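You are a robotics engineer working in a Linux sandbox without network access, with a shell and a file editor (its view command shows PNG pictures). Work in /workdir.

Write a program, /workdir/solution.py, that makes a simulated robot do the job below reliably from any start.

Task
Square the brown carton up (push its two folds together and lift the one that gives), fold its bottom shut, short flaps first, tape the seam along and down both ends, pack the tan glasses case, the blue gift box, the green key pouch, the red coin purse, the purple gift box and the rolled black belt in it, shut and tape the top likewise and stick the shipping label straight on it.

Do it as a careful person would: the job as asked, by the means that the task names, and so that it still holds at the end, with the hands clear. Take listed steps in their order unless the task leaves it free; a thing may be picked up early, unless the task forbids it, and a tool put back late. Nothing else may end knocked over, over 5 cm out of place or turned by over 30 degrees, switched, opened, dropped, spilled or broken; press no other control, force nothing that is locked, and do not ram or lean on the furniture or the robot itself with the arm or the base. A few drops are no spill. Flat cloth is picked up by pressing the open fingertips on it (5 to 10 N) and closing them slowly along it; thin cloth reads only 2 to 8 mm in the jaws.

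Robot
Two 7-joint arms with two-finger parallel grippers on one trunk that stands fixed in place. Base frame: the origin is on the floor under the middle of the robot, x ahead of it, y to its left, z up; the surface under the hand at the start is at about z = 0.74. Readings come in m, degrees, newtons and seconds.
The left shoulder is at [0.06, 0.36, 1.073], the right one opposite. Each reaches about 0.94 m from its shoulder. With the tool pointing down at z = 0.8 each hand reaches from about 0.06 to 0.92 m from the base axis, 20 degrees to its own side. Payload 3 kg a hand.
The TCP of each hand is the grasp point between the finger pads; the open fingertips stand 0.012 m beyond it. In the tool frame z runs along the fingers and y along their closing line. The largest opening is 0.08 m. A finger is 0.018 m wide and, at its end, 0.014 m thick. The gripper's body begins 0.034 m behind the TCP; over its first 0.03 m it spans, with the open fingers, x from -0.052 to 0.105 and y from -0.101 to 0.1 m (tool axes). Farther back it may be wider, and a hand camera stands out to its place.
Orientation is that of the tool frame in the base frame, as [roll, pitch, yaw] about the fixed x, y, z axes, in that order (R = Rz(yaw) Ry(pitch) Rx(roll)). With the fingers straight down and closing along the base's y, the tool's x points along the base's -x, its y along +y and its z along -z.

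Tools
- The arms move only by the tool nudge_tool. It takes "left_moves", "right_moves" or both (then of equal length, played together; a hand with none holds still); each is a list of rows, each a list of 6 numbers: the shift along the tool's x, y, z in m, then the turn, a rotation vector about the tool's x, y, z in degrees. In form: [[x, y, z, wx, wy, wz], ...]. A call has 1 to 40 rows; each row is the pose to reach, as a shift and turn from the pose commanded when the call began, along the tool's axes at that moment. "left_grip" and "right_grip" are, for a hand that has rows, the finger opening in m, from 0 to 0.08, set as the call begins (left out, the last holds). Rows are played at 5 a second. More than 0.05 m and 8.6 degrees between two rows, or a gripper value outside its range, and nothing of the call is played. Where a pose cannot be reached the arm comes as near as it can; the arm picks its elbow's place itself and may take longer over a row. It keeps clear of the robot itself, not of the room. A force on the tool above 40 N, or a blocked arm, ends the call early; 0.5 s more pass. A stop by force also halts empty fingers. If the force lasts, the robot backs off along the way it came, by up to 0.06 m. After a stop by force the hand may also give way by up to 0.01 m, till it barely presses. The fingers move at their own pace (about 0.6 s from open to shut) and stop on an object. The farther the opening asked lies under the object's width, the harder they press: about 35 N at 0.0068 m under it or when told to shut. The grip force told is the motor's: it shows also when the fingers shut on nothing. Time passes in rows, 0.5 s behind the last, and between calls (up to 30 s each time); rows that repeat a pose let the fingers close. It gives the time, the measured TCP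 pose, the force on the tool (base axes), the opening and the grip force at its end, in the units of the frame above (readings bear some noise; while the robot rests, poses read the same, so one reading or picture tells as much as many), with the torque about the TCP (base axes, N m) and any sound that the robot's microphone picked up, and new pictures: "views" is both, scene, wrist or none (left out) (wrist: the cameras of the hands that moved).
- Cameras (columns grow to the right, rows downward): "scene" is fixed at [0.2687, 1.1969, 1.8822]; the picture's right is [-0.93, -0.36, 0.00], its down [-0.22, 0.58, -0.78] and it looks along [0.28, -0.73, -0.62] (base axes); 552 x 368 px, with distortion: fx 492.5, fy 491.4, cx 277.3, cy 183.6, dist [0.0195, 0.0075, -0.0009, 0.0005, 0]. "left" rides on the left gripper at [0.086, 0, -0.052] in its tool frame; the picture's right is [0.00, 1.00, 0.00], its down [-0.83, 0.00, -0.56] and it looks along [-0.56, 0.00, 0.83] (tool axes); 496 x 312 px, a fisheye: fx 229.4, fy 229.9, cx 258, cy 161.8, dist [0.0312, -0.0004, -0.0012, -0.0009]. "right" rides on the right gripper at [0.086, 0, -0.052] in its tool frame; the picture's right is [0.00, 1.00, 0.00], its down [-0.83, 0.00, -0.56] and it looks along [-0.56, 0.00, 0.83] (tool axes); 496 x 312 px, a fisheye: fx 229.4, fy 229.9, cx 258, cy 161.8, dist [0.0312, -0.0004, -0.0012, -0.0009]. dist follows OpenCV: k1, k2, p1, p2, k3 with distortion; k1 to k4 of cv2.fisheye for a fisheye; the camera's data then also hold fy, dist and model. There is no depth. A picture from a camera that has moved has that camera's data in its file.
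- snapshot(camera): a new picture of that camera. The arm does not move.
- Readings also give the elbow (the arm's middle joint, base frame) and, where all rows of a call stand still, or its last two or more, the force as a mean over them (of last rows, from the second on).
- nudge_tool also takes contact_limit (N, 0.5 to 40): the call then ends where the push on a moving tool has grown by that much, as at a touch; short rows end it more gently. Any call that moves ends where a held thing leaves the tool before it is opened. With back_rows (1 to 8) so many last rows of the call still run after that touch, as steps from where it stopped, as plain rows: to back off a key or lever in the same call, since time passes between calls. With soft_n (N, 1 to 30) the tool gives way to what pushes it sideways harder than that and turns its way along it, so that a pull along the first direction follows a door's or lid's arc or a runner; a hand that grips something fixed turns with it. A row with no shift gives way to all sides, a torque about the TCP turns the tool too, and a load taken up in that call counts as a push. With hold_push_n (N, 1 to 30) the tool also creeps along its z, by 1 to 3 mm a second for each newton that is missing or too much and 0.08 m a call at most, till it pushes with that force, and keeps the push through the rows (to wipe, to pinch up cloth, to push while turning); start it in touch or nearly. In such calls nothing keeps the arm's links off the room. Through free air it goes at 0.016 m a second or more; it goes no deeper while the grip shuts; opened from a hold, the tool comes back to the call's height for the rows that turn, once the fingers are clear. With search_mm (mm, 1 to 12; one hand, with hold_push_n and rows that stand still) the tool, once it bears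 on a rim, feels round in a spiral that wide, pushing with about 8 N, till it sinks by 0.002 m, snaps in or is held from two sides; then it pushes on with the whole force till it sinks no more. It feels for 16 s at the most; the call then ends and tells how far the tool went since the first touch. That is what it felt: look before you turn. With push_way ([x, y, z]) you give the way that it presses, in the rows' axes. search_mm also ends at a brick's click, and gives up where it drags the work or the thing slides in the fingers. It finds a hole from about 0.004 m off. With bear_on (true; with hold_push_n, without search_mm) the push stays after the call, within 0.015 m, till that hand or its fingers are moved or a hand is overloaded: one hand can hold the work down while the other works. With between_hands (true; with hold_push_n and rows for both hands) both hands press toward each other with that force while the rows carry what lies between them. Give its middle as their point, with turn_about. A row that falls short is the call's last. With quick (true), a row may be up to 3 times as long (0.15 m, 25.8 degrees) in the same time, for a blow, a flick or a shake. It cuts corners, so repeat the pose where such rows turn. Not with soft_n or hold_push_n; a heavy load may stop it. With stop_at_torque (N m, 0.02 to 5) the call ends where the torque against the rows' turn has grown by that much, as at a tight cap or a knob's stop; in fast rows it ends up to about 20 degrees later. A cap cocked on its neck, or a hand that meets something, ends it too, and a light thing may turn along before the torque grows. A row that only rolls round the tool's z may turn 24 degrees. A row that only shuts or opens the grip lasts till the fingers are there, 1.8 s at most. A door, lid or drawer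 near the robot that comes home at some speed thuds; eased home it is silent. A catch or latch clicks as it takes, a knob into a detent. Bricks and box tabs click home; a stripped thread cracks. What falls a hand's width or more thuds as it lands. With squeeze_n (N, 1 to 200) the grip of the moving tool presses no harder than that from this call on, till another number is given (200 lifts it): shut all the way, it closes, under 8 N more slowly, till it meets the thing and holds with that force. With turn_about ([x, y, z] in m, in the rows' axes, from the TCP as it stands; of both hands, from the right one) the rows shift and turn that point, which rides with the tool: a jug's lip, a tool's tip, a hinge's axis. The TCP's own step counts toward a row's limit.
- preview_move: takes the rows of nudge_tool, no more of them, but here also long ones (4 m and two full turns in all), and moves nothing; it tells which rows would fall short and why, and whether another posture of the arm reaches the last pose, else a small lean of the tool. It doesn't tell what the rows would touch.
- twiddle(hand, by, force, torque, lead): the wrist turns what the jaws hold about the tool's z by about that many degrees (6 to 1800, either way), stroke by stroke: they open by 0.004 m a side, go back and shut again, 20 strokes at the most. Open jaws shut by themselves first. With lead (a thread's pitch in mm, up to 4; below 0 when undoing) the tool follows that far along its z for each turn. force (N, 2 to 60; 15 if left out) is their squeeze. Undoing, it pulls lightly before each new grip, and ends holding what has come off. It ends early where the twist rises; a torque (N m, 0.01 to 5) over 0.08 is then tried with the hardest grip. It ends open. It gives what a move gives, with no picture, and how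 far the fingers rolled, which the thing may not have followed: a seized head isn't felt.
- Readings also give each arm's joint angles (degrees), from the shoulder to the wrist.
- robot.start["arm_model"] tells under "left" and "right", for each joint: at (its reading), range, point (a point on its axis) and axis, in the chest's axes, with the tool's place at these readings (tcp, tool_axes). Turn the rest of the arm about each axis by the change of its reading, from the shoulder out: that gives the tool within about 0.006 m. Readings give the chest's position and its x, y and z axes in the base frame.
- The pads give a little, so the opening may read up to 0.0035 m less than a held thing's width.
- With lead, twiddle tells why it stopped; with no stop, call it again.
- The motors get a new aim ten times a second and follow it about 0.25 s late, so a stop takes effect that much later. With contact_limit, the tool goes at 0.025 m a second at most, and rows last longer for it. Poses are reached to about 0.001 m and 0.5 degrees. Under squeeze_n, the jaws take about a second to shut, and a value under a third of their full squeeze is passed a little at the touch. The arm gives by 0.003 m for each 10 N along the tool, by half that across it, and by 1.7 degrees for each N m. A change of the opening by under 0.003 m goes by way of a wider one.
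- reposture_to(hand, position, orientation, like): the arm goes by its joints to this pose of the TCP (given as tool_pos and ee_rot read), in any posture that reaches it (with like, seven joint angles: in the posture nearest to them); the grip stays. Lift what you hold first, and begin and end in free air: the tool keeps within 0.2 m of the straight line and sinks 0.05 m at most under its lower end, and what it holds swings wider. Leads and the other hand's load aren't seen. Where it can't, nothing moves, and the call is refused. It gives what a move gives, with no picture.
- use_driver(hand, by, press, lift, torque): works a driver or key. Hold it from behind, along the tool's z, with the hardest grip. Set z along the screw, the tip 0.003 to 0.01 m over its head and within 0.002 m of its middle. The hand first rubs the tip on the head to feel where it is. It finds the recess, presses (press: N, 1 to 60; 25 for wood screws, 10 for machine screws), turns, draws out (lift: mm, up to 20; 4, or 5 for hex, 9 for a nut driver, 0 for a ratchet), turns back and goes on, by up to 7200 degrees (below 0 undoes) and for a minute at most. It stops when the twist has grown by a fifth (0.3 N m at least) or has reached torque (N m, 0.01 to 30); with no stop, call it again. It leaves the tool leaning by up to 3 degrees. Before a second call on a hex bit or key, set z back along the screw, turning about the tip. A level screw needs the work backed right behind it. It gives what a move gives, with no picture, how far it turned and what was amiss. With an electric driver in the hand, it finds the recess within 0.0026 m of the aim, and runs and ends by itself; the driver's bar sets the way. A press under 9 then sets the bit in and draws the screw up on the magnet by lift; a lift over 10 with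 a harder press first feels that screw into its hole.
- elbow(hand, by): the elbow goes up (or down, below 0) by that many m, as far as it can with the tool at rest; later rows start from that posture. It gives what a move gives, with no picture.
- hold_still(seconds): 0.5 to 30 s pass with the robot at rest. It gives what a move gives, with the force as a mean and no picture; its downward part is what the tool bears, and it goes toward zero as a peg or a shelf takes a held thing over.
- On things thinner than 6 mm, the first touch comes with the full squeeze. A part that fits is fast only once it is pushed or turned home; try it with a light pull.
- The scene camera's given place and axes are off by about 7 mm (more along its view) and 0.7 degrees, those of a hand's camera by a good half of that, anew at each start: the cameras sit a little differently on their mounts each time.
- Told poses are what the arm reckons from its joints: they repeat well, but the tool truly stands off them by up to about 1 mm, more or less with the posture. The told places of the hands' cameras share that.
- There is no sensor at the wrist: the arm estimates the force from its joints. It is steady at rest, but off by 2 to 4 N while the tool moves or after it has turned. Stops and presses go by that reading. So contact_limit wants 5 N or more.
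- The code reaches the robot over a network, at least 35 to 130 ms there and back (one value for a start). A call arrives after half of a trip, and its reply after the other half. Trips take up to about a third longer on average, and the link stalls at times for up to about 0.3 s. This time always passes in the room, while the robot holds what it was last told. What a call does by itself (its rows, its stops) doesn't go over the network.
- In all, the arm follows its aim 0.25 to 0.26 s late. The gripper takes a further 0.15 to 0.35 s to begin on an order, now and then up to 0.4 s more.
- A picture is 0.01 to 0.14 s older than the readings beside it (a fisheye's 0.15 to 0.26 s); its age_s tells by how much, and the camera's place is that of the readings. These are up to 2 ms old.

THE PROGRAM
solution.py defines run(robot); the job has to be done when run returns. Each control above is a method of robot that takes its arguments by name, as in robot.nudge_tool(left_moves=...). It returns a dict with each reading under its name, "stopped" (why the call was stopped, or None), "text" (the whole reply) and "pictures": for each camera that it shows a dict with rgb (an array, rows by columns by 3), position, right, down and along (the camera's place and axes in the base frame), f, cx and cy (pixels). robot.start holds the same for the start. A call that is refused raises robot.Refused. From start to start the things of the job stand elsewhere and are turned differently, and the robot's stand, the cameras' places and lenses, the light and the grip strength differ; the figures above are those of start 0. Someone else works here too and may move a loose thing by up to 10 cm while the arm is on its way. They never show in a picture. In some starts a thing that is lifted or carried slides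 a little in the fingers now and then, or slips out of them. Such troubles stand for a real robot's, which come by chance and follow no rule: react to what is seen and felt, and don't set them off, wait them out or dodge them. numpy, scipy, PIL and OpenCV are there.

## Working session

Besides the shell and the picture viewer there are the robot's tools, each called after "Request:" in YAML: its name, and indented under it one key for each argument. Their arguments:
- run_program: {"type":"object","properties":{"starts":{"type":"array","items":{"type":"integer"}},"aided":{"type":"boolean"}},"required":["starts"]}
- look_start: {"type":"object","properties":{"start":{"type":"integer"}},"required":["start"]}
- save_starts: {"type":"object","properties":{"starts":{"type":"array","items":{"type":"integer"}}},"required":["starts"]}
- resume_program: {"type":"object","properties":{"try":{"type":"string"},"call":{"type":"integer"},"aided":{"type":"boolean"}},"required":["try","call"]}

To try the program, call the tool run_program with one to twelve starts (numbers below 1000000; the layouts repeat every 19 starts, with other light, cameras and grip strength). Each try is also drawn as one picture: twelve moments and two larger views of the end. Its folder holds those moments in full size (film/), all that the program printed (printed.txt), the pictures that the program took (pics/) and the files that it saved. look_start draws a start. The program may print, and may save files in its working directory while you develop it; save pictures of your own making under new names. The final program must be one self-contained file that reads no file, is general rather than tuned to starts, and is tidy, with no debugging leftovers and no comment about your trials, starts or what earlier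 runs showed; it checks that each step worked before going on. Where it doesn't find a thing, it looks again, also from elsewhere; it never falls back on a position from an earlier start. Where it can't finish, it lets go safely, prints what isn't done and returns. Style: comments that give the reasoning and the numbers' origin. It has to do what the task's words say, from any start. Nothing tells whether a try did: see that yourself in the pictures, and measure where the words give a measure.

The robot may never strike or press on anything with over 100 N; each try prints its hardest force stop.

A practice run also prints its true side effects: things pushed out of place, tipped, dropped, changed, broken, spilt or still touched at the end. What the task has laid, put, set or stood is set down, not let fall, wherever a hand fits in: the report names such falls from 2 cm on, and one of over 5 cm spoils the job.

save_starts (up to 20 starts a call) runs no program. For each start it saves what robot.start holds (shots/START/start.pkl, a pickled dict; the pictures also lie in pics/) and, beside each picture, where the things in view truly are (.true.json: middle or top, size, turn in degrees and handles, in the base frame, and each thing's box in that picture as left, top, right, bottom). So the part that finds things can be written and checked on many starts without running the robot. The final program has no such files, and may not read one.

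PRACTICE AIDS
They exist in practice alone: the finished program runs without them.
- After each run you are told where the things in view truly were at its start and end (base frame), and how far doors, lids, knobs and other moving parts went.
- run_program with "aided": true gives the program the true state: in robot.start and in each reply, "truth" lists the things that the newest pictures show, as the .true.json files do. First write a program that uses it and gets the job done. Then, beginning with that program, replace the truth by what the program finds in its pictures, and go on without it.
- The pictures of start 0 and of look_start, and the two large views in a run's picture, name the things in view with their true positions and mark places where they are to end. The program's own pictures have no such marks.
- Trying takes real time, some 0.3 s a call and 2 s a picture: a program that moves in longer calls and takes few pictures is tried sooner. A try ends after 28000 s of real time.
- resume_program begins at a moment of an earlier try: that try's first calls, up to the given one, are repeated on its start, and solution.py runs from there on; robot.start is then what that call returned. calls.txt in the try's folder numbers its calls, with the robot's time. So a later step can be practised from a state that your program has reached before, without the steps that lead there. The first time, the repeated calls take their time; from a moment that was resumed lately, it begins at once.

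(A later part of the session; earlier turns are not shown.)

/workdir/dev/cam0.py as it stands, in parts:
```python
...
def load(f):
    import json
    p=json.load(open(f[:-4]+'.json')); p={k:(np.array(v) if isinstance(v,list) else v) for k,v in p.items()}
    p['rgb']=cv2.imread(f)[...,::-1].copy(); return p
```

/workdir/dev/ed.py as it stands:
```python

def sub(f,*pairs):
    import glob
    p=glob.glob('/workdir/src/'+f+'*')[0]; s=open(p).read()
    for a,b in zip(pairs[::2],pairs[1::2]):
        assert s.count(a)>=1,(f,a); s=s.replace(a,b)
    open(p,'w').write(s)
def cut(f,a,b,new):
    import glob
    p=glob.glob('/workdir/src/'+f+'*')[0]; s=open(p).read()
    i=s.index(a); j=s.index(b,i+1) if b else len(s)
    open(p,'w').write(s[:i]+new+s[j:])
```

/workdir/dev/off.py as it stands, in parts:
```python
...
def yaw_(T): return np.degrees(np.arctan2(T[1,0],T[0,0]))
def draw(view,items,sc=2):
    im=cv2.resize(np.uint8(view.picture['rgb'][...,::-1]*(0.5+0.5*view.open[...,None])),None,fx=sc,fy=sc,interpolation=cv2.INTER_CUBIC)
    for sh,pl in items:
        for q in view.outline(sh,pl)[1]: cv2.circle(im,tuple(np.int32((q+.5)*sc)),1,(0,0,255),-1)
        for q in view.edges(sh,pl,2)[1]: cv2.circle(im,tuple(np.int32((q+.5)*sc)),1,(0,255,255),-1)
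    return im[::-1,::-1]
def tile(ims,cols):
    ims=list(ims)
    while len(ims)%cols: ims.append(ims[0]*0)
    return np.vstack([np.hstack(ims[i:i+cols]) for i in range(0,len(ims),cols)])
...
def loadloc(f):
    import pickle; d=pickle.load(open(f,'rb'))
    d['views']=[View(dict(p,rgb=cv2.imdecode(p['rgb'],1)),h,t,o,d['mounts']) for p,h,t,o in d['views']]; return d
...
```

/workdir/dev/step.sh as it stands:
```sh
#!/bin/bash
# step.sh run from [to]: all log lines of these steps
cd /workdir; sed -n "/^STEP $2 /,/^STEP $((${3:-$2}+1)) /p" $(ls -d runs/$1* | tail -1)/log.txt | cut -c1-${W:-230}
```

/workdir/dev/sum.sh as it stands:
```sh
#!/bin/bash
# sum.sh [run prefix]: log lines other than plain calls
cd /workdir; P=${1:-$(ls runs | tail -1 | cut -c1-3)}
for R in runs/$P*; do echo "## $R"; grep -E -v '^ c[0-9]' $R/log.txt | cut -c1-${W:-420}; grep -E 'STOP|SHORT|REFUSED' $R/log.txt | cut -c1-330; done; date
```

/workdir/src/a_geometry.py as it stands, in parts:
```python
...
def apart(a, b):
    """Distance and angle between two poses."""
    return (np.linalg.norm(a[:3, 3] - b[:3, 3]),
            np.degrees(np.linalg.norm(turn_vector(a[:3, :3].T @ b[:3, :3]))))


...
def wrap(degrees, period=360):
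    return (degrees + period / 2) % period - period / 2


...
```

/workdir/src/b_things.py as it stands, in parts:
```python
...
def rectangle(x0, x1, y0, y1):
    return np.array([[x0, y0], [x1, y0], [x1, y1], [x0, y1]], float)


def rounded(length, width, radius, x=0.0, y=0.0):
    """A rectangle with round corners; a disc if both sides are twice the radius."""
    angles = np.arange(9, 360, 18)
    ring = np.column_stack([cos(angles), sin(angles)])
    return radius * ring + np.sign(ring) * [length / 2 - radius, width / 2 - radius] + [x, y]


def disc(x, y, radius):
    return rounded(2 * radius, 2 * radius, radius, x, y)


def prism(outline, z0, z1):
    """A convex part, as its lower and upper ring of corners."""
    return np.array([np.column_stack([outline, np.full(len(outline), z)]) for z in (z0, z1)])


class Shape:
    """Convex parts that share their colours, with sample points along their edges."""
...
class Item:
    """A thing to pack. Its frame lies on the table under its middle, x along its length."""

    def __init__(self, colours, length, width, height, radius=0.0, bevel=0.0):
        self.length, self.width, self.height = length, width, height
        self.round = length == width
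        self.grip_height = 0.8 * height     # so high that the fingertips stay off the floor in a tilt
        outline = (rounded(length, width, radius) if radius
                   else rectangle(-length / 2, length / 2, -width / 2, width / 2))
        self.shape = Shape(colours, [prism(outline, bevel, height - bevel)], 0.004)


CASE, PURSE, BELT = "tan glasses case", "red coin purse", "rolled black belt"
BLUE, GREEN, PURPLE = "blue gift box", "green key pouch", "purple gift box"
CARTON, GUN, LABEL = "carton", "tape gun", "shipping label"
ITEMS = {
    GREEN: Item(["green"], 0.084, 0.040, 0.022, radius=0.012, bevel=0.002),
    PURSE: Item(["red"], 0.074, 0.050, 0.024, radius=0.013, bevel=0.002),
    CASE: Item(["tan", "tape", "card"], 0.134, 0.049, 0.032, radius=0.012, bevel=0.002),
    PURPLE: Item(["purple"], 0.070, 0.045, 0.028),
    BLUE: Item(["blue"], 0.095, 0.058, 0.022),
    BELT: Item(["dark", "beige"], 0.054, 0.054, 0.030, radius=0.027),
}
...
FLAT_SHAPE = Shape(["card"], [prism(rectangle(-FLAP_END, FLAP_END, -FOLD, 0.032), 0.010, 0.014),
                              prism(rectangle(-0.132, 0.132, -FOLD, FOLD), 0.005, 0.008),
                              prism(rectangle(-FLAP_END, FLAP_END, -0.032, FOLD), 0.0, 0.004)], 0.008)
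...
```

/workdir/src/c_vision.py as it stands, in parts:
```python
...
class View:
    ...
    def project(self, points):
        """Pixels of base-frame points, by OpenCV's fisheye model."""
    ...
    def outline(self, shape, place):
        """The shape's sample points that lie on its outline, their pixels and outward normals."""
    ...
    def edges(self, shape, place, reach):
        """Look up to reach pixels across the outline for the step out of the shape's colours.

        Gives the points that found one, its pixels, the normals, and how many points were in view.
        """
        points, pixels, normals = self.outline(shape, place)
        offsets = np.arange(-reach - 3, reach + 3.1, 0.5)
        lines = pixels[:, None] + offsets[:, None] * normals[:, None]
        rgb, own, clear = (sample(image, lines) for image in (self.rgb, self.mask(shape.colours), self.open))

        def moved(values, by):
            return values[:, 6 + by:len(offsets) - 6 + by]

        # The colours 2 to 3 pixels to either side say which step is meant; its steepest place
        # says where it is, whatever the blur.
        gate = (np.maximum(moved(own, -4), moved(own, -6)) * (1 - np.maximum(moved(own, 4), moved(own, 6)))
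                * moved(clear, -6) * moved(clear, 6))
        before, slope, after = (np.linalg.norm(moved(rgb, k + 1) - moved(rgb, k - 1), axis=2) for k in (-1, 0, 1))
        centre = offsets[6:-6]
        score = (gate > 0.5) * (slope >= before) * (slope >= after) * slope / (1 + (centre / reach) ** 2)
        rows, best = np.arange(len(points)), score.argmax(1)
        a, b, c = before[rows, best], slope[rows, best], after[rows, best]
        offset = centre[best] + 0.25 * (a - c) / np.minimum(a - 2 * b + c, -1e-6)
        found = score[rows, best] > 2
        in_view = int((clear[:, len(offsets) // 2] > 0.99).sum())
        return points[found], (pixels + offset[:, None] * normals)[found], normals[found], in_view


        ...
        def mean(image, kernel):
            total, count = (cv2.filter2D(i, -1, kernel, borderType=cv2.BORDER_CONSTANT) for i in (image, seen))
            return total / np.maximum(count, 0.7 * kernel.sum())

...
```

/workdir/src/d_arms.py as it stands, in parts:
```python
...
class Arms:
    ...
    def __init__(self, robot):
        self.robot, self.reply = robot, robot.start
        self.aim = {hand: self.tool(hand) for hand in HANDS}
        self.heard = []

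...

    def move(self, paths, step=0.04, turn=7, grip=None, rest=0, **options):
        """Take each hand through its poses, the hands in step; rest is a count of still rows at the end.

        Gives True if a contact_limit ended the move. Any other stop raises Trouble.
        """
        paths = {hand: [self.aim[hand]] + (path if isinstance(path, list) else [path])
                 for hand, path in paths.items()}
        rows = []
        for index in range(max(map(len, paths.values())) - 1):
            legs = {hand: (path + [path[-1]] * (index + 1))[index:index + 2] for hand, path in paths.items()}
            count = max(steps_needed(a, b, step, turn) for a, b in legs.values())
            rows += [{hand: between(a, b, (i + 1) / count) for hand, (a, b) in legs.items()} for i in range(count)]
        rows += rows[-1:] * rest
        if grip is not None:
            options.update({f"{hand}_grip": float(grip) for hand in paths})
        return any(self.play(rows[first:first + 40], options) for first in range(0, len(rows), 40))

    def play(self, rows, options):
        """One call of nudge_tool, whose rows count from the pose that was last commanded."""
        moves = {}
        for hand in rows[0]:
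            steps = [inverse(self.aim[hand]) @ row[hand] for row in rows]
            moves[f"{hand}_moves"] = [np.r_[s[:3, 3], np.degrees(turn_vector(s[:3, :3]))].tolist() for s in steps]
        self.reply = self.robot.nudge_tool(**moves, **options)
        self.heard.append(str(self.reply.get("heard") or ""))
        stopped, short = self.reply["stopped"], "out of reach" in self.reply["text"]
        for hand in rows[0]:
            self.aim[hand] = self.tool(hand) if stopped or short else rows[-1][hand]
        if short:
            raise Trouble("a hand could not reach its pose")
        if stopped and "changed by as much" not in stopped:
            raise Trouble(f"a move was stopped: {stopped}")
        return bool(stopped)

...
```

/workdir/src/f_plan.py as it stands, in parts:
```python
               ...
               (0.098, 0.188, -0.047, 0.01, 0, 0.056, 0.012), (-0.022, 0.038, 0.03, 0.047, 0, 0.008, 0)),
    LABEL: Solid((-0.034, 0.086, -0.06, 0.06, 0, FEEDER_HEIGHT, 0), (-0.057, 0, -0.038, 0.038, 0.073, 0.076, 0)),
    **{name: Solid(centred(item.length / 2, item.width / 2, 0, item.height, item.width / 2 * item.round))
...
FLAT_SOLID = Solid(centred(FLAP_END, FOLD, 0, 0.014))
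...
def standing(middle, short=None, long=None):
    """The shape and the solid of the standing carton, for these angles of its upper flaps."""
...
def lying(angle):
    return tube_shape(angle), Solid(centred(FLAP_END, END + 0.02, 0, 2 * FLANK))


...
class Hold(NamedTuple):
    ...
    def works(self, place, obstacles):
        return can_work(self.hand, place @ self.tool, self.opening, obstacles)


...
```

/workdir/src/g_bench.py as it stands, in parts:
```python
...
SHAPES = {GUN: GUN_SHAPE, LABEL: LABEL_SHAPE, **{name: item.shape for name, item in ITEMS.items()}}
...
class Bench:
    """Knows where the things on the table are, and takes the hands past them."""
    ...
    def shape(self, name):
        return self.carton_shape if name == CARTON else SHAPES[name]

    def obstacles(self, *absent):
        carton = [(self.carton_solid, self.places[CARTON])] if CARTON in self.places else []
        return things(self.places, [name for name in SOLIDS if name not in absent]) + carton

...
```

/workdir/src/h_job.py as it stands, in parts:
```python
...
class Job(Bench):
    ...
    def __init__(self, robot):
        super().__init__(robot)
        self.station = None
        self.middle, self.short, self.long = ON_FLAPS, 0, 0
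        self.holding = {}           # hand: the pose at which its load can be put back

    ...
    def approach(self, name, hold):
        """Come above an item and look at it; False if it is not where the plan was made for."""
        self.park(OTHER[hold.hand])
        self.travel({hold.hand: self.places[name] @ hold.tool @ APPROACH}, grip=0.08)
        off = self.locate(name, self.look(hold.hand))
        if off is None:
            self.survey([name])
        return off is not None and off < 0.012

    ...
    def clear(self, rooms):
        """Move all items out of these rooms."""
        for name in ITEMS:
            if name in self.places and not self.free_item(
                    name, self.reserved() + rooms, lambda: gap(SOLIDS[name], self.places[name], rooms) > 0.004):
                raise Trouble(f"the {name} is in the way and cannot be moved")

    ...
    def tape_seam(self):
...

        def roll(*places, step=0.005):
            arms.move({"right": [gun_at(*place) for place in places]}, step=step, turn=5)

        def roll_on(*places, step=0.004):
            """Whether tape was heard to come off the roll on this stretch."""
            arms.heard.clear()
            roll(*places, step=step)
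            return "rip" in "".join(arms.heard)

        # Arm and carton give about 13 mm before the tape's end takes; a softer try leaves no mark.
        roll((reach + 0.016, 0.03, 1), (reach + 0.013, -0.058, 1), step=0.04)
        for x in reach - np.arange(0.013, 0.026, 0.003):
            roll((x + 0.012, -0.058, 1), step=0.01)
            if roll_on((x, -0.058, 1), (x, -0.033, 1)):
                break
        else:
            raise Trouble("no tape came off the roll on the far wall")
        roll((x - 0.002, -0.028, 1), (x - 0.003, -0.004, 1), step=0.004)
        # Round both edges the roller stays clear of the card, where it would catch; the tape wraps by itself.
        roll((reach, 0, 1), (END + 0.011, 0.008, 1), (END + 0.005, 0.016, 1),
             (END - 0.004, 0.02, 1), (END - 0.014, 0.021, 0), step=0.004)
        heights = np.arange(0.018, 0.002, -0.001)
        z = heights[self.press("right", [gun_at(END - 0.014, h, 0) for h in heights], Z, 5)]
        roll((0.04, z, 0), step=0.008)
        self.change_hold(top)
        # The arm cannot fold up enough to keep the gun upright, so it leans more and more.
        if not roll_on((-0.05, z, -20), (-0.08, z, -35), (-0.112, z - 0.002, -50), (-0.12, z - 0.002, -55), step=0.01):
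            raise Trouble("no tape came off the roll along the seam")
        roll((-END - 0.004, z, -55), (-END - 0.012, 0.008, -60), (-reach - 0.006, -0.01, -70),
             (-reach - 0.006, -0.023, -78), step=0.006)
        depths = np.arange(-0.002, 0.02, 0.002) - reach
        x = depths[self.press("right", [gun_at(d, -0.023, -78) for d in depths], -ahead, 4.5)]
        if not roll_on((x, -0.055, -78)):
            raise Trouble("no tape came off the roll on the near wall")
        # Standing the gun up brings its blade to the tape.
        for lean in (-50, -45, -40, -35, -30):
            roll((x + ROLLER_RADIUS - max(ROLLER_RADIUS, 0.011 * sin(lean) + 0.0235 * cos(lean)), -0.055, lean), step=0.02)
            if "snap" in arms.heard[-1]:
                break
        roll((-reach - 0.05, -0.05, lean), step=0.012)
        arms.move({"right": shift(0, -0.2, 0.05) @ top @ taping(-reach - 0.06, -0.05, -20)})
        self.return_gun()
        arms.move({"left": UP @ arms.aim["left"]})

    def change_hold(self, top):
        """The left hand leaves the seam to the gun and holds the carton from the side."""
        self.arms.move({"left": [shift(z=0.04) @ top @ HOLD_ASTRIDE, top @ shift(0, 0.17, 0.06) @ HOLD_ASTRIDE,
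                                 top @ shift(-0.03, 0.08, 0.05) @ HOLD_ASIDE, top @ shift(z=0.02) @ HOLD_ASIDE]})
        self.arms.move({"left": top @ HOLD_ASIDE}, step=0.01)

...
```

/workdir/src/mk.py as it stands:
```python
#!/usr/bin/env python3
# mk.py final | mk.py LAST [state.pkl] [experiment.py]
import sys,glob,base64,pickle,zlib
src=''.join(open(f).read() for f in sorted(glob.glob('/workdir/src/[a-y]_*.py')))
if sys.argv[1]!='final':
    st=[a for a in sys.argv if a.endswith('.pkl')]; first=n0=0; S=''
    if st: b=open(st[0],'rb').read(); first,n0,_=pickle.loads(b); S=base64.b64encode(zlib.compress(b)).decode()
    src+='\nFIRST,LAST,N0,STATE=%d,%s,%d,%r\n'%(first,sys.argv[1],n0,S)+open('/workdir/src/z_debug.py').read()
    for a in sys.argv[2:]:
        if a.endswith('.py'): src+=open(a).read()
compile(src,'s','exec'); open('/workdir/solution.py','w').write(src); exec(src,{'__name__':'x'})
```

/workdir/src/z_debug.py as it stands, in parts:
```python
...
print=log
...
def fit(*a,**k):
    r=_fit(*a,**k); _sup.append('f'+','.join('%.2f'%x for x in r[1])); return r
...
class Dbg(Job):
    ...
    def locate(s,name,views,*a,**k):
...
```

View /workdir/v/a.png

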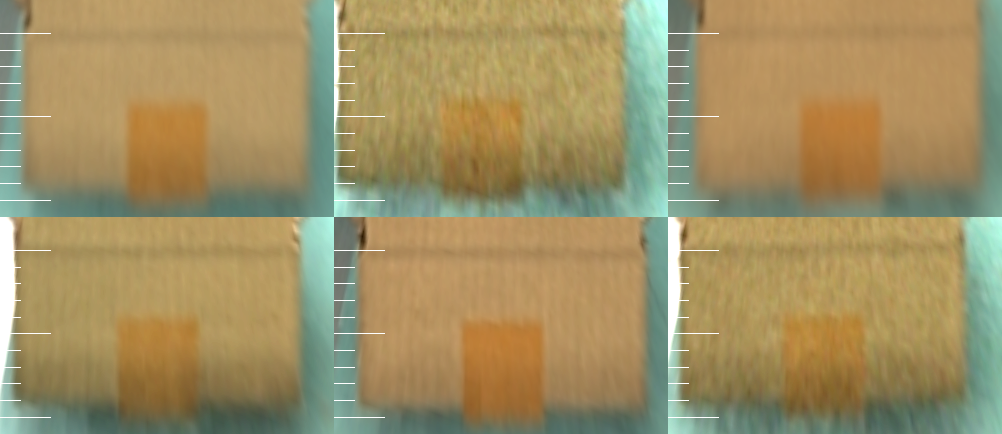

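```bash
cd /workdir
cat > /tmp/p.py <<'E'
exec(open('/workdir/dev/ed.py').read())
sub('h_','''        def roll_on(*places, step=0.004):
            """Whether tape was heard to come off the roll on this stretch."""
            arms.heard.clear()
            roll(*places, step=step)
            return "rip" in "".join(arms.heard)

''','',
'''            if roll_on((x, -0.058, 1), (x, -0.033, 1)):
''','''            roll((x, -0.058, 1), (x, -0.033, 1))
            if arms.hears("rip"):
''',
'''        if not roll_on((-0.05, z, -20), (-0.08, z, -35), (-0.112, z - 0.002, -50), (-0.12, z - 0.002, -55), step=0.01):
''','''        roll((-0.05, z, -20), (-0.08, z, -35), (-0.112, z - 0.002, -50), (-0.12, z - 0.002, -55), step=0.01)
        if not arms.hears("rip"):
''',
'''        if not roll_on((x, -0.055, -78)):
''','''        roll((x, -0.055, -78))
        if not arms.hears("rip"):
''',
'''if "snap" in arms.heard[-1]:''','''if arms.hears("snap"):''',
'''        self.change_hold(top)
''','''        self.change_hold(top)
        arms.sounds = ""
''','def roll(*places, step=0.005)','def roll(*places, step=0.004)',
'''        roll((reach + 0.016, 0.03, 1), (reach + 0.013, -0.058, 1), step=0.04)
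''','''        roll((reach + 0.016, 0.03, 1), (reach + 0.013, -0.058, 1), step=0.04)
        arms.sounds = ""
''')
sub('d_','self.heard = []','self.sounds = ""','self.heard.append(str(self.reply.get("heard") or ""))','self.sounds += str(self.reply.get("heard") or "")',
'''    def move(self, paths''','''    def hears(self, sound):
        """Whether this sound was heard since the last time of asking."""
        sounds, self.sounds = self.sounds, ""
        return sound in sounds

    def move(self, paths''')
E
python3 /tmp/p.py && src/mk.py 21 runs/050_start129/state_151.pkl
```

```text
(no output)
```

Request:
resume_program:
  try: "050_start129"
  call: 151
  aided: true

```text
start 129: the program ran to its end; ended at 484 s after 36 calls; force stops 0; side effects: order label is still touched; picture: runs/051_start129/film.png
truly, at the start (base frame, m): tan glasses case middle [0.608, 0.483, 0.756], turned -77.0 degrees; brown carton inside top [0.693, 0.085, 0.828], turned -90.0 degrees; blue gift box middle [0.819, -0.485, 0.751], turned 177.0 degrees; green key pouch middle [0.603, -0.438, 0.751], turned 75.0 degrees; red coin purse middle [0.736, 0.469, 0.752], turned 40.0 degrees; purple gift box middle [0.919, -0.475, 0.754], turned -99.0 degrees; rolled black belt middle [0.61, 0.356, 0.755], turned -43.0 degrees; shipping label middle [0.848, 0.35, 0.815], turned -90.0 degrees; brown carton back bottom flap middle [0.644, -0.085, 0.752], turned to 0.0 degrees (shut 90.0, open 0.0); brown carton right bottom flap middle [0.648, -0.12, 0.745], turned to -0.0 degrees (shut 90.0, open 0.0); brown carton back wall middle [0.738, -0.085, 0.752], turned to 178.0 degrees (shut 90.0, open 0.0); brown carton right wall middle [0.738, -0.12, 0.745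], turned to 2.0 degrees (shut 90.0, open 0.0); red tape gun middle [0.752, -0.3, 0.769], turned 0.0 degrees; brown carton right top flap middle [0.828, -0.12, 0.745], turned to -0.0 degrees (shut 90.0, open 0.0); brown carton back top flap middle [0.832, -0.085, 0.752], turned to 0.0 degrees (shut 90.0, open 0.0); brown carton front bottom flap middle [0.644, 0.085, 0.742], turned to 0.0 degrees (shut 90.0, open 0.0)
truly, at the end (base frame, m): brown carton middle [0.555, 0.0, 0.793], turned 88.0 degrees; tan glasses case middle [0.608, 0.483, 0.756], turned -77.0 degrees; brown carton inside top [0.642, -0.003, 0.748], turned 88.0 degrees; blue gift box middle [0.819, -0.485, 0.751], turned 177.0 degrees; red coin purse middle [0.736, 0.469, 0.752], turned 40.0 degrees; purple gift box middle [0.919, -0.475, 0.754], turned -99.0 degrees; rolled black belt middle [0.61, 0.356, 0.755], turned -43.0 degrees; shipping label middle [0.848, 0.35, 0.815], turned -90.0 degrees; label feeder middle [0.874, 0.35, 0.777], turned -90.0 degrees; brown carton left top flap middle [0.637, -0.145, 0.876], turned to -33.0 degrees (shut 90.0, open 0.0); brown carton right top flap middle [0.647, 0.145, 0.875], turned to -33.2 degrees (shut 90.0, open 0.0); brown carton right wall middle [0.647, 0.122, 0.793], turned to 87.8 degrees (shut 90.0, open 0.0); order book middle [1.078, 0.4, 0.749], turned -95.0 degrees; brown carton right bottom flap middle [0.647, 0.079, 0.746], turned to 89.9 degrees (shut 90.0, open 0.0); red tape gun middle [0.758, -0.299, 0.769], turned 0.0 degrees; brown carton left wall middle [0.637, -0.122, 0.793], turned to 87.8 degrees (shut 90.0, open 0.0)
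truly, parts that move: brown carton back bottom flap turns from 90 (shut) to 0 (open) degrees: 0 at the start, 0 to 90 on the way, 89.9 at the end; brown carton right bottom flap turns from 90 (shut) to 0 (open) degrees: -0 at the start, -0 to 150.2 on the way, 89.9 at the end; brown carton back wall turns from 90 (shut) to 0 (open) degrees: 178 at the start, 48.4 to 178 on the way, 92.2 at the end; brown carton right wall turns from 90 (shut) to 0 (open) degrees: 2 at the start, 2 to 131.6 on the way, 87.8 at the end; brown carton right top flap turns from 90 (shut) to 0 (open) degrees: -0 at the start, -68.9 to 0.1 on the way, -33.2 at the end; brown carton back top flap turns from 90 (shut) to 0 (open) degrees: 0 at the start, -67.8 to 1.4 on the way, -32.5 at the end; brown carton front bottom flap turns from 90 (shut) to 0 (open) degrees: 0 at the start, 0 to 90.3 on the way, 90.1 at the end; brown carton left bottom flap turns from 90 (shut) to 0 (open) degrees: 0 at the start, 0 to 149.9 on the way, 89.9 at the end
```

```bash
cd /workdir && W=260 dev/sum.sh
```

```text
## runs/051_start129
STEP 11 spread the short top flaps @151
LOC carton (642 1 -91.7) err(-0 3 0) off 5 f0.84
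STEP 12 pack the green key pouch @158
LOC green (666 -456 79.5) err(-18 -1 5) off 76 f0.00 s0.94 f0.53
LOC green (680 -459 74.3) err(-4 -4 0) off 20 f0.16 s0.92 f0.52
LOC green (680 -460 74.8) err(-4 -5 1) off 1 f0.55 s0.93 f0.60
LOC carton (641 0 -91.4) err(-1 3 1) off 1 f0.85
STEP 13 pack the red coin purse @181
LOC red (740 470 39.9) err(4 1 -0) off 8 f0.61 s0.94 f0.66
TROUBLE the hand met something on its way to the red coin purse
END @187
 c187 t484 |L 729 462 778 F3,2,2 w68  STOP stopped in row 1 (left hand): the force on the tool changed by as much as was asked; the commanded pose now lies on the row's line, as far along as the tool got
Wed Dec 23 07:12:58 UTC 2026
```

```bash
cd /workdir && W=130 dev/step.sh 051 12; cat > dev/t7.py <<'E'
exec(open('/workdir/dev/off.py').read())
ims=[]
for f in sys.argv[1:]:
    d=loadloc(f); n=d['name']
    if n not in ITEMS or d['true'] is None: continue
    v=d['views'][0]; im=draw(v,[(SHAPES[n],d['true'])],3); c=np.int32((np.array([496,312])-v.project(d['true'][:3,3]+.01*Z))*3)
    im=cv2.getRectSubPix(np.ascontiguousarray(im),(440,440),(float(c[0]),float(c[1]))); ims.append(im)
cv2.imwrite('/workdir/v/a.png',tile(ims[:12],4))
E
python3 dev/t7.py runs/051*/loc*.pkl runs/050*/loc*.pkl
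```

```text
STEP 12 pack the green key pouch @158
 c159 t426 |L 560 379 1081 F0,-5,-3 w80 
 c160 t427 reposture_to |L 560 380 1080 F1,-4,-2 w80 
 c161 t432 |R 611 -413 824 F-2,3,0 w80 
 c162 snap ltf=-33 rtf=-33 fbf=90
LOC green (666 -456 79.5) err(-18 -1 5) off 76 f0.00 s0.94 f0.53
 c163 t436 |R 670 -430 825 F0,2,0 w80 
LOC green (680 -459 74.3) err(-4 -4 0) off 20 f0.16 s0.92 f0.52
 c165 t440 |R 687 -434 826 F-2,2,-1 w80 
LOC green (680 -460 74.8) err(-4 -5 1) off 1 f0.55 s0.93 f0.60
 c167 t442 |R 685 -442 796 F0,2,-1 w58 
 c168 t444 |R 683 -452 757 F0,-1,2 w58 
 c169 t446 |R 683 -452 757 F0,-1,1 w40 
 c170 t447 |R 686 -434 834 F0,-2,0 w39 
 c171 t452 |R 648 0 1048 F0,-2,-1 w39 
 c172 snap bw=92
LOC carton (641 0 -91.4) err(-1 3 1) off 1 f0.85
 c173 t455 |R 649 -22 786 F1,-3,-1 w39 
 c174 t456 |R 649 -21 766 F0,1,0 w39 
 c175 t458 |R 649 -21 766 F0,1,1 w47 
 c176 t458 |R 649 -22 798 F0,1,0 w47 
 c177 t460 |R 650 27 798 F-1,1,0 w0 
 c178 t462 |R 650 27 772 F1,-1,1 w0 
 c179 t463 |R 650 15 768 F0,1,1 w0 
 c180 t466 |R 650 -14 768 F0,0,1 w80 
 c181 t468 |R 649 0 1048 F2,-1,0 w80 
STEP 13 pack the red coin purse @181
```

View /workdir/v/a.png

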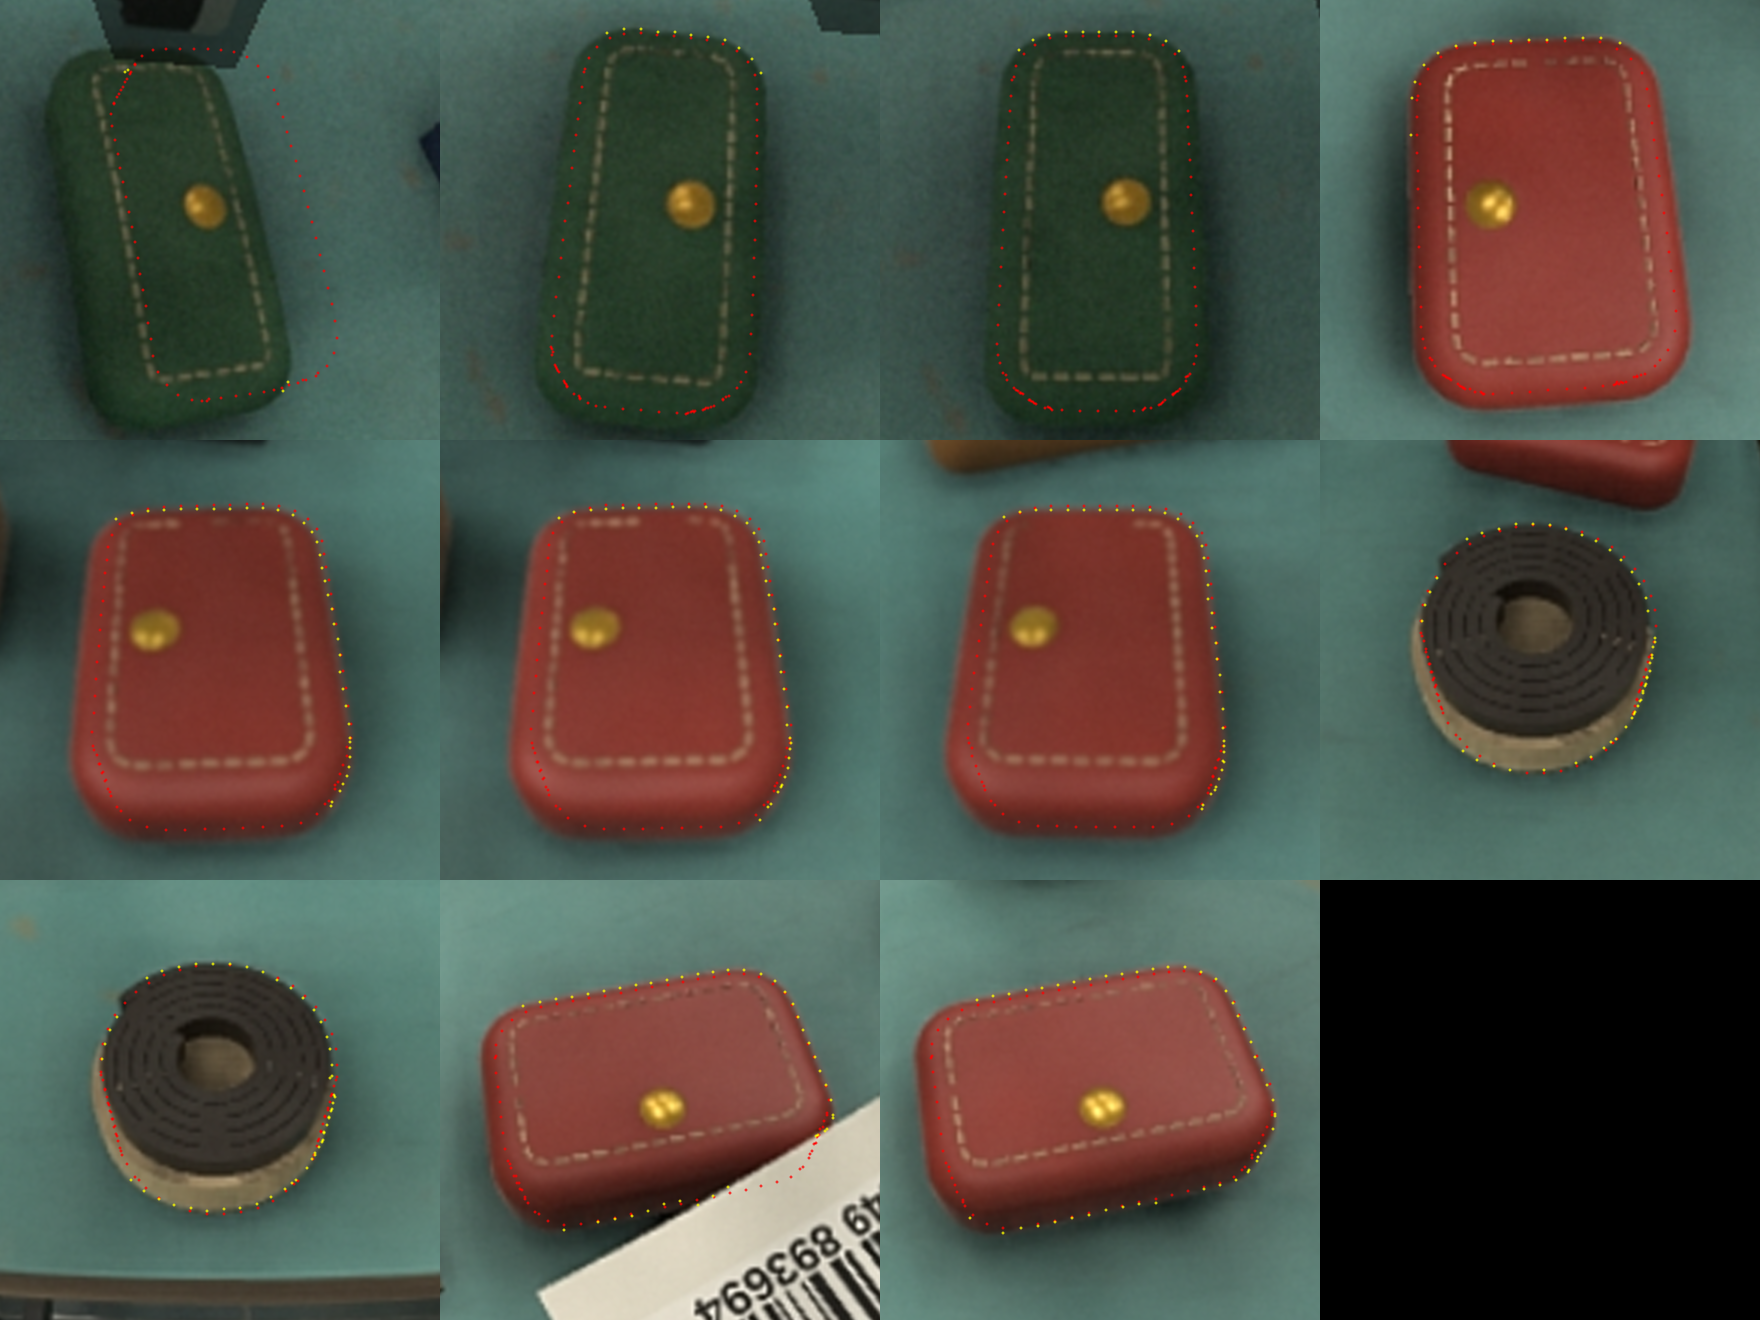

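```bash
cd /workdir && python3 - <<'E'
import json
d=json.load(open('shots/2/pics/'+[f for f in __import__('os').listdir('shots/2/pics') if f.endswith('scene.true.json')][0]))
for t in (d if isinstance(d,list) else d.get('things',d)):
    if 'carton' not in t['name']: print(t['name'],t.get('size'))
E
cat > dev/t8.py <<'E'
exec(open('/workdir/dev/off.py').read())
D={}
for f in sys.argv[1:]:
    d=loadloc(f)
    if d['name'] in ITEMS and d['true'] is not None: D.setdefault(d['name'],[]).append(d)
for n,ds in D.items():
    it=ITEMS[n]; res=[]
    for dl,dw,r,b in product((0,.002,.004,.006),(0,.002,.004,.006),(.010,.013) if n in(GREEN,PURSE,CASE) else (0,),(.002,.004) if n in(GREEN,PURSE,CASE) else (0,)):
        if it.round and dl!=dw: continue
        sh=Item(it.shape.colours,it.length+dl,it.width+dw,it.height,(it.length+dl)/2 if it.round else r,b).shape; S=[];E=[]
        for d in ds[-4:]:
            (p,),(s,)=fit(d['views'],[(sh,d['true'])],(12,5,2,1)); S.append(s); E.append(apart(p,d['true'])[0]*1000)
        res.append((round(np.mean(S),2),dl,dw,r,b,np.round(E).tolist()))
    print(n,*sorted(res)[::-1][:5],sep='\n')
E
python3 dev/t8.py runs/051*/loc*.pkl runs/050*/loc*.pkl
```

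```text
tan glasses case [0.134, 0.049, 0.032]
blue gift box [0.095, 0.058, 0.022]
green key pouch [0.084, 0.04, 0.022]
red coin purse [0.074, 0.05, 0.024]
purple gift box [0.07, 0.045, 0.028]
rolled black belt [0.056, 0.056, 0.03]
shipping label [0.076, 0.114, 0.0]
red tape gun [0.307, 0.125, 0.058]
green key pouch
(np.float64(0.68), 0.004, 0.004, 0.01, 0.002, [14.0, 2.0, 1.0])
(np.float64(0.66), 0.006, 0.004, 0.013, 0.002, [10.0, 2.0, 2.0])
(np.float64(0.63), 0.006, 0.006, 0.013, 0.002, [10.0, 2.0, 1.0])
(np.float64(0.63), 0.006, 0.006, 0.01, 0.004, [8.0, 1.0, 0.0])
(np.float64(0.63), 0.004, 0.006, 0.01, 0.004, [11.0, 1.0, 1.0])
red coin purse
(np.float64(0.93), 0.004, 0.004, 0.013, 0.004, [3.0, 3.0, 2.0, 2.0])
(np.float64(0.8), 0.006, 0.004, 0.013, 0.004, [3.0, 2.0, 1.0, 2.0])
(np.float64(0.8), 0.002, 0.002, 0.01, 0.002, [3.0, 3.0, 2.0, 2.0])
(np.float64(0.78), 0.002, 0.004, 0.013, 0.004, [3.0, 3.0, 3.0, 3.0])
(np.float64(0.78), 0.002, 0.004, 0.013, 0.002, [3.0, 3.0, 2.0, 2.0])
rolled black belt
(np.float64(0.68), 0.002, 0.002, 0, 0, [2.0, 2.0])
(np.float64(0.49), 0.004, 0.004, 0, 0, [2.0, 2.0])
(np.float64(0.48), 0, 0, 0, 0, [1.0, 2.0])
(np.float64(0.4), 0.006, 0.006, 0, 0, [3.0, 3.0])
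```

```bash
cd /workdir && cat > /tmp/p.py <<'E'
exec(open('/workdir/dev/ed.py').read())
cut('b_','    def __init__(self, colours, length, width, height, radius','CASE, PURSE','''    def __init__(self, colours, length, width, height, padded=False):
        self.length, self.width, self.height = length, width, height
        self.round = length == width
        self.grip_height = 0.8 * height     # so high that the fingertips stay off the floor in a tilt
        if padded:                          # its rounded cover looks 2 mm larger all round than it grips
            part = prism(rounded(length + 0.004, width + 0.004, 0.013), 0.004, height - 0.004)
        elif self.round:
            part = prism(disc(0, 0, width / 2), 0, height)
        else:
            part = prism(rectangle(-length / 2, length / 2, -width / 2, width / 2), 0, height)
        self.shape = Shape(colours, [part], 0.004)


''')
sub('b_',', radius=0.012, bevel=0.002',', padded=True',', radius=0.013, bevel=0.002',', padded=True','0.054, 0.054, 0.030, radius=0.027','0.056, 0.056, 0.030')
sub('c_','''        points, pixels, normals = self.outline(shape, place)
        offsets''','''        points, pixels, normals = self.outline(shape, place)
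        reach = round(reach * max(1, 0.25 / apart(self.told, place)[0]))       # at least 1 mm for each pixel asked
        offsets''')
sub('f_','(-0.057, 0, -0.038, 0.038, 0.073, 0.076, 0)','(-0.06, 0, -0.04, 0.04, 0.04, 0.078, 0)')
sub('h_','return off is not None and off < 0.012','return off is not None and off < 0.012 and hold.works(self.places[name], self.obstacles(name))')
E
python3 /tmp/p.py; cat > dev/t9.py <<'E'
# replay loc dumps
exec(open('/workdir/dev/off.py').read())
for f in sys.argv[2:]:
    d=loadloc(f); n=d['name']
    if sys.argv[1]=='i' and n not in ITEMS or sys.argv[1]=='c' and n!=CARTON: continue
    b=Bench.__new__(Bench); b.places=dict(d['places']); b.places[n]=d['prior']; h=d['carton'][0]
    b.carton_shape,b.carton_solid=standing(*d['carton'][1:]) if h[0]<.13 else (FLAT_SHAPE,FLAT_SOLID) if h[2]<.01 else lying(88)
    off=b.locate(n,d['views']); P,T=b.places[n],d['true']
    print(f[5:],n.split()[0],off and round(off*1000),'sup %.2f'%fit(d['views'],[(b.shape(n),P)],(2,))[1][0],T is not None and (np.round((P-T)[:2,3]*1000),round(wrap(yaw_(P)-yaw_(T),180))))
E
python3 dev/t9.py i runs/05[01]*/loc*.pkl; src/mk.py 21 runs/050_start129/state_151.pkl
```

```text
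050_start116/loc_22.pkl red 4 sup 1.00 (array([-2.,  2.]), 0)
050_start116/loc_34.pkl red 3 sup 1.00 (array([-2.,  2.]), 0)
050_start116/loc_45.pkl red 4 sup 1.00 (array([-1.,  2.]), 0)
050_start120/loc_22.pkl rolled 3 sup 0.95 (array([-1.,  2.]), -44)
050_start120/loc_31.pkl rolled 1 sup 0.97 (array([-0.,  2.]), -44)
050_start120/loc_33.pkl red 2 sup 0.85 (array([-1., -1.]), 0)
050_start120/loc_43.pkl red 4 sup 0.96 (array([-1., -1.]), -1)
051_start129/loc_162.pkl green 73 sup 0.91 (array([-16.,   1.]), 2)
051_start129/loc_164.pkl green 25 sup 0.90 (array([-1., -2.]), -2)
051_start129/loc_166.pkl green 5 sup 0.82 (array([-1., -3.]), -1)
051_start129/loc_185.pkl red 6 sup 1.00 (array([1., 1.]), 0)
```

Request:
resume_program:
  try: "050_start129"
  call: 151
  aided: true

```text
start 129: the program ran to its end; ended at 625 s after 113 calls; force stops 0; side effects: none; picture: runs/052_start129/film.png
truly, at the start (base frame, m): tan glasses case middle [0.608, 0.483, 0.756], turned -77.0 degrees; brown carton inside top [0.693, 0.085, 0.828], turned -90.0 degrees; blue gift box middle [0.819, -0.485, 0.751], turned 177.0 degrees; green key pouch middle [0.603, -0.438, 0.751], turned 75.0 degrees; red coin purse middle [0.736, 0.469, 0.752], turned 40.0 degrees; purple gift box middle [0.919, -0.475, 0.754], turned -99.0 degrees; rolled black belt middle [0.61, 0.356, 0.755], turned -43.0 degrees; shipping label middle [0.848, 0.35, 0.815], turned -90.0 degrees; brown carton back bottom flap middle [0.644, -0.085, 0.752], turned to 0.0 degrees (shut 90.0, open 0.0); brown carton right bottom flap middle [0.648, -0.12, 0.745], turned to -0.0 degrees (shut 90.0, open 0.0); brown carton back wall middle [0.738, -0.085, 0.752], turned to 178.0 degrees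 (shut 90.0, open 0.0); brown carton right wall middle [0.738, -0.12, 0.745], turned to 2.0 degrees (shut 90.0, open 0.0); red tape gun middle [0.752, -0.3, 0.769], turned 0.0 degrees; brown carton right top flap middle [0.828, -0.12, 0.745], turned to -0.0 degrees (shut 90.0, open 0.0); brown carton back top flap middle [0.832, -0.085, 0.752], turned to 0.0 degrees (shut 90.0, open 0.0); brown carton front bottom flap middle [0.644, 0.085, 0.742], turned to 0.0 degrees (shut 90.0, open 0.0)
truly, at the end (base frame, m): brown carton middle [0.556, 0.002, 0.792], turned 88.0 degrees; tan glasses case middle [0.643, 0.093, 0.763], turned 2.0 degrees; brown carton inside top [0.642, -0.002, 0.748], turned 88.0 degrees; blue gift box middle [0.781, -0.425, 0.751], turned 161.0 degrees; red coin purse middle [0.643, -0.025, 0.758], turned -1.0 degrees; purple gift box middle [0.645, 0.027, 0.768], turned 176.0 degrees; rolled black belt middle [0.61, 0.356, 0.755], turned -43.0 degrees; shipping label middle [0.848, 0.35, 0.815], turned -90.0 degrees; red tape gun middle [0.758, -0.299, 0.769], turned 0.0 degrees; brown carton left top flap middle [0.637, -0.144, 0.875], turned to -32.7 degrees (shut 90.0, open 0.0); brown carton left wall middle [0.637, -0.12, 0.792], turned to 87.8 degrees (shut 90.0, open 0.0); brown carton right top flap middle [0.648, 0.147, 0.875], turned to -33.2 degrees (shut 90.0, open 0.0); brown carton back top flap middle [0.752, 0.0, 0.88], turned to -32.4 degrees (shut 90.0, open 0.0); brown carton back wall middle [0.729, 0.001, 0.792], turned to 92.2 degrees (shut 90.0, open 0.0); ream of tissue paper middle [1.078, -0.4, 0.751], turned -86.0 degrees; brown carton back bottom flap middle [0.686, 0.003, 0.742], turned to 90.0 degrees (shut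 90.0, open 0.0)
truly, parts that move: brown carton back bottom flap turns from 90 (shut) to 0 (open) degrees: 0 at the start, 0 to 90 on the way, 90 at the end; brown carton right bottom flap turns from 90 (shut) to 0 (open) degrees: -0 at the start, -0 to 89.9 on the way, 89.8 at the end; brown carton back wall turns from 90 (shut) to 0 (open) degrees: 178 at the start, 92.2 to 178 on the way, 92.2 at the end; brown carton right wall turns from 90 (shut) to 0 (open) degrees: 2 at the start, 2 to 87.8 on the way, 87.8 at the end; brown carton right top flap turns from 90 (shut) to 0 (open) degrees: -0 at the start, -68.8 to 0.1 on the way, -33.2 at the end; brown carton back top flap turns from 90 (shut) to 0 (open) degrees: 0 at the start, -32.5 to 0 on the way, -32.4 at the end; brown carton front bottom flap turns from 90 (shut) to 0 (open) degrees: 0 at the start, 0 to 90.1 on the way, 90 at the end; brown carton front top flap turns from 90 (shut) to 0 (open) degrees: -32.5 at the start, -32.5 to -32.3 on the way, -32.3 at the end
```

```bash
cd /workdir && W=260 dev/sum.sh
```

```text
## runs/052_start129
STEP 11 spread the short top flaps @151
LOC carton (641 1 -91.7) err(-1 3 0) off 5 f0.83
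STEP 12 pack the green key pouch @158
LOC green (666 -453 75.7) err(-18 2 2) off 71 f0.00 s0.96 f0.96
LOC green (682 -457 73.7) err(-2 -2 -0) off 18 f0.43 s0.90 f0.80
LOC green (683 -457 73.6) err(-1 -2 -0) off 1 f0.89
LOC carton (641 1 -91.5) err(-1 3 1) off 1 f0.82
STEP 13 pack the red coin purse @181
SHIFT red coin purse left slide 721 481 740
LOC red (737 470 40.6) err(1 1 1) off 7 f1.00
LOC red (721 481 37.4) err(1 2 0) off 1 f0.96
LOC red (720 480 36.9) err(-0 1 -0) off 2 f1.00
LOC carton (641 -0 -91.9) err(-1 3 0) off 2 f0.82
STEP 14 pack the tan glasses case @211
LOC tan (608 484 -76.9) err(0 1 0) off 3 f1.00
LOC carton (641 -1 -91.9) err(-1 3 0) off 1 f0.79
STEP 15 pack the purple gift box @228
SHIFT purple gift box right carry 700 -517 740
LOC purple (919 -476 -99.7) err(-0 -1 -1) off 60 f0.21 s0.75 f0.97
SHIFT purple gift box right carry 700 -476 740
LOC purple (919 -476 -99.5) err(-0 -1 -1) off 1 f0.97
LOC purple (700 -478 -90.1) err(-0 -1 -0) off 2 f0.97
LOC purple (699 -477 -90.2) err(-1 -0 -0) off 1 f0.99
LOC carton (641 1 -91.6) err(-1 3 0) off 3 f0.81
STEP 16 pack the blue gift box @257
LOC blue (818 -486 -2.8) err(-1 -1 0) off 1 f0.94
TROUBLE a move was stopped: stopped in row 10 (right hand): the held thing left the tool; the commanded pose is now the measured one
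END @264
 c225 t546 |L 650 -28 786 F1,-1,2 w0  STOP stopped in row 1 (left hand): the force on the tool changed by as much as was asked; the commanded pose now lies on the row's line, as far along as the tool got
 c254 t606 |R 651 10 790 F0,0,2 w45  STOP stopped in row 1 (right hand): the force on the tool changed by as much as was asked; the commanded pose now lies on the row's line, as far along as the tool got
 c264 t625 |R 752 -344 898 F1,1,1 w18  STOP stopped in row 10 (right hand): the held thing left the tool; the commanded pose is now the measured one
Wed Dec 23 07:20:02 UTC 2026
```

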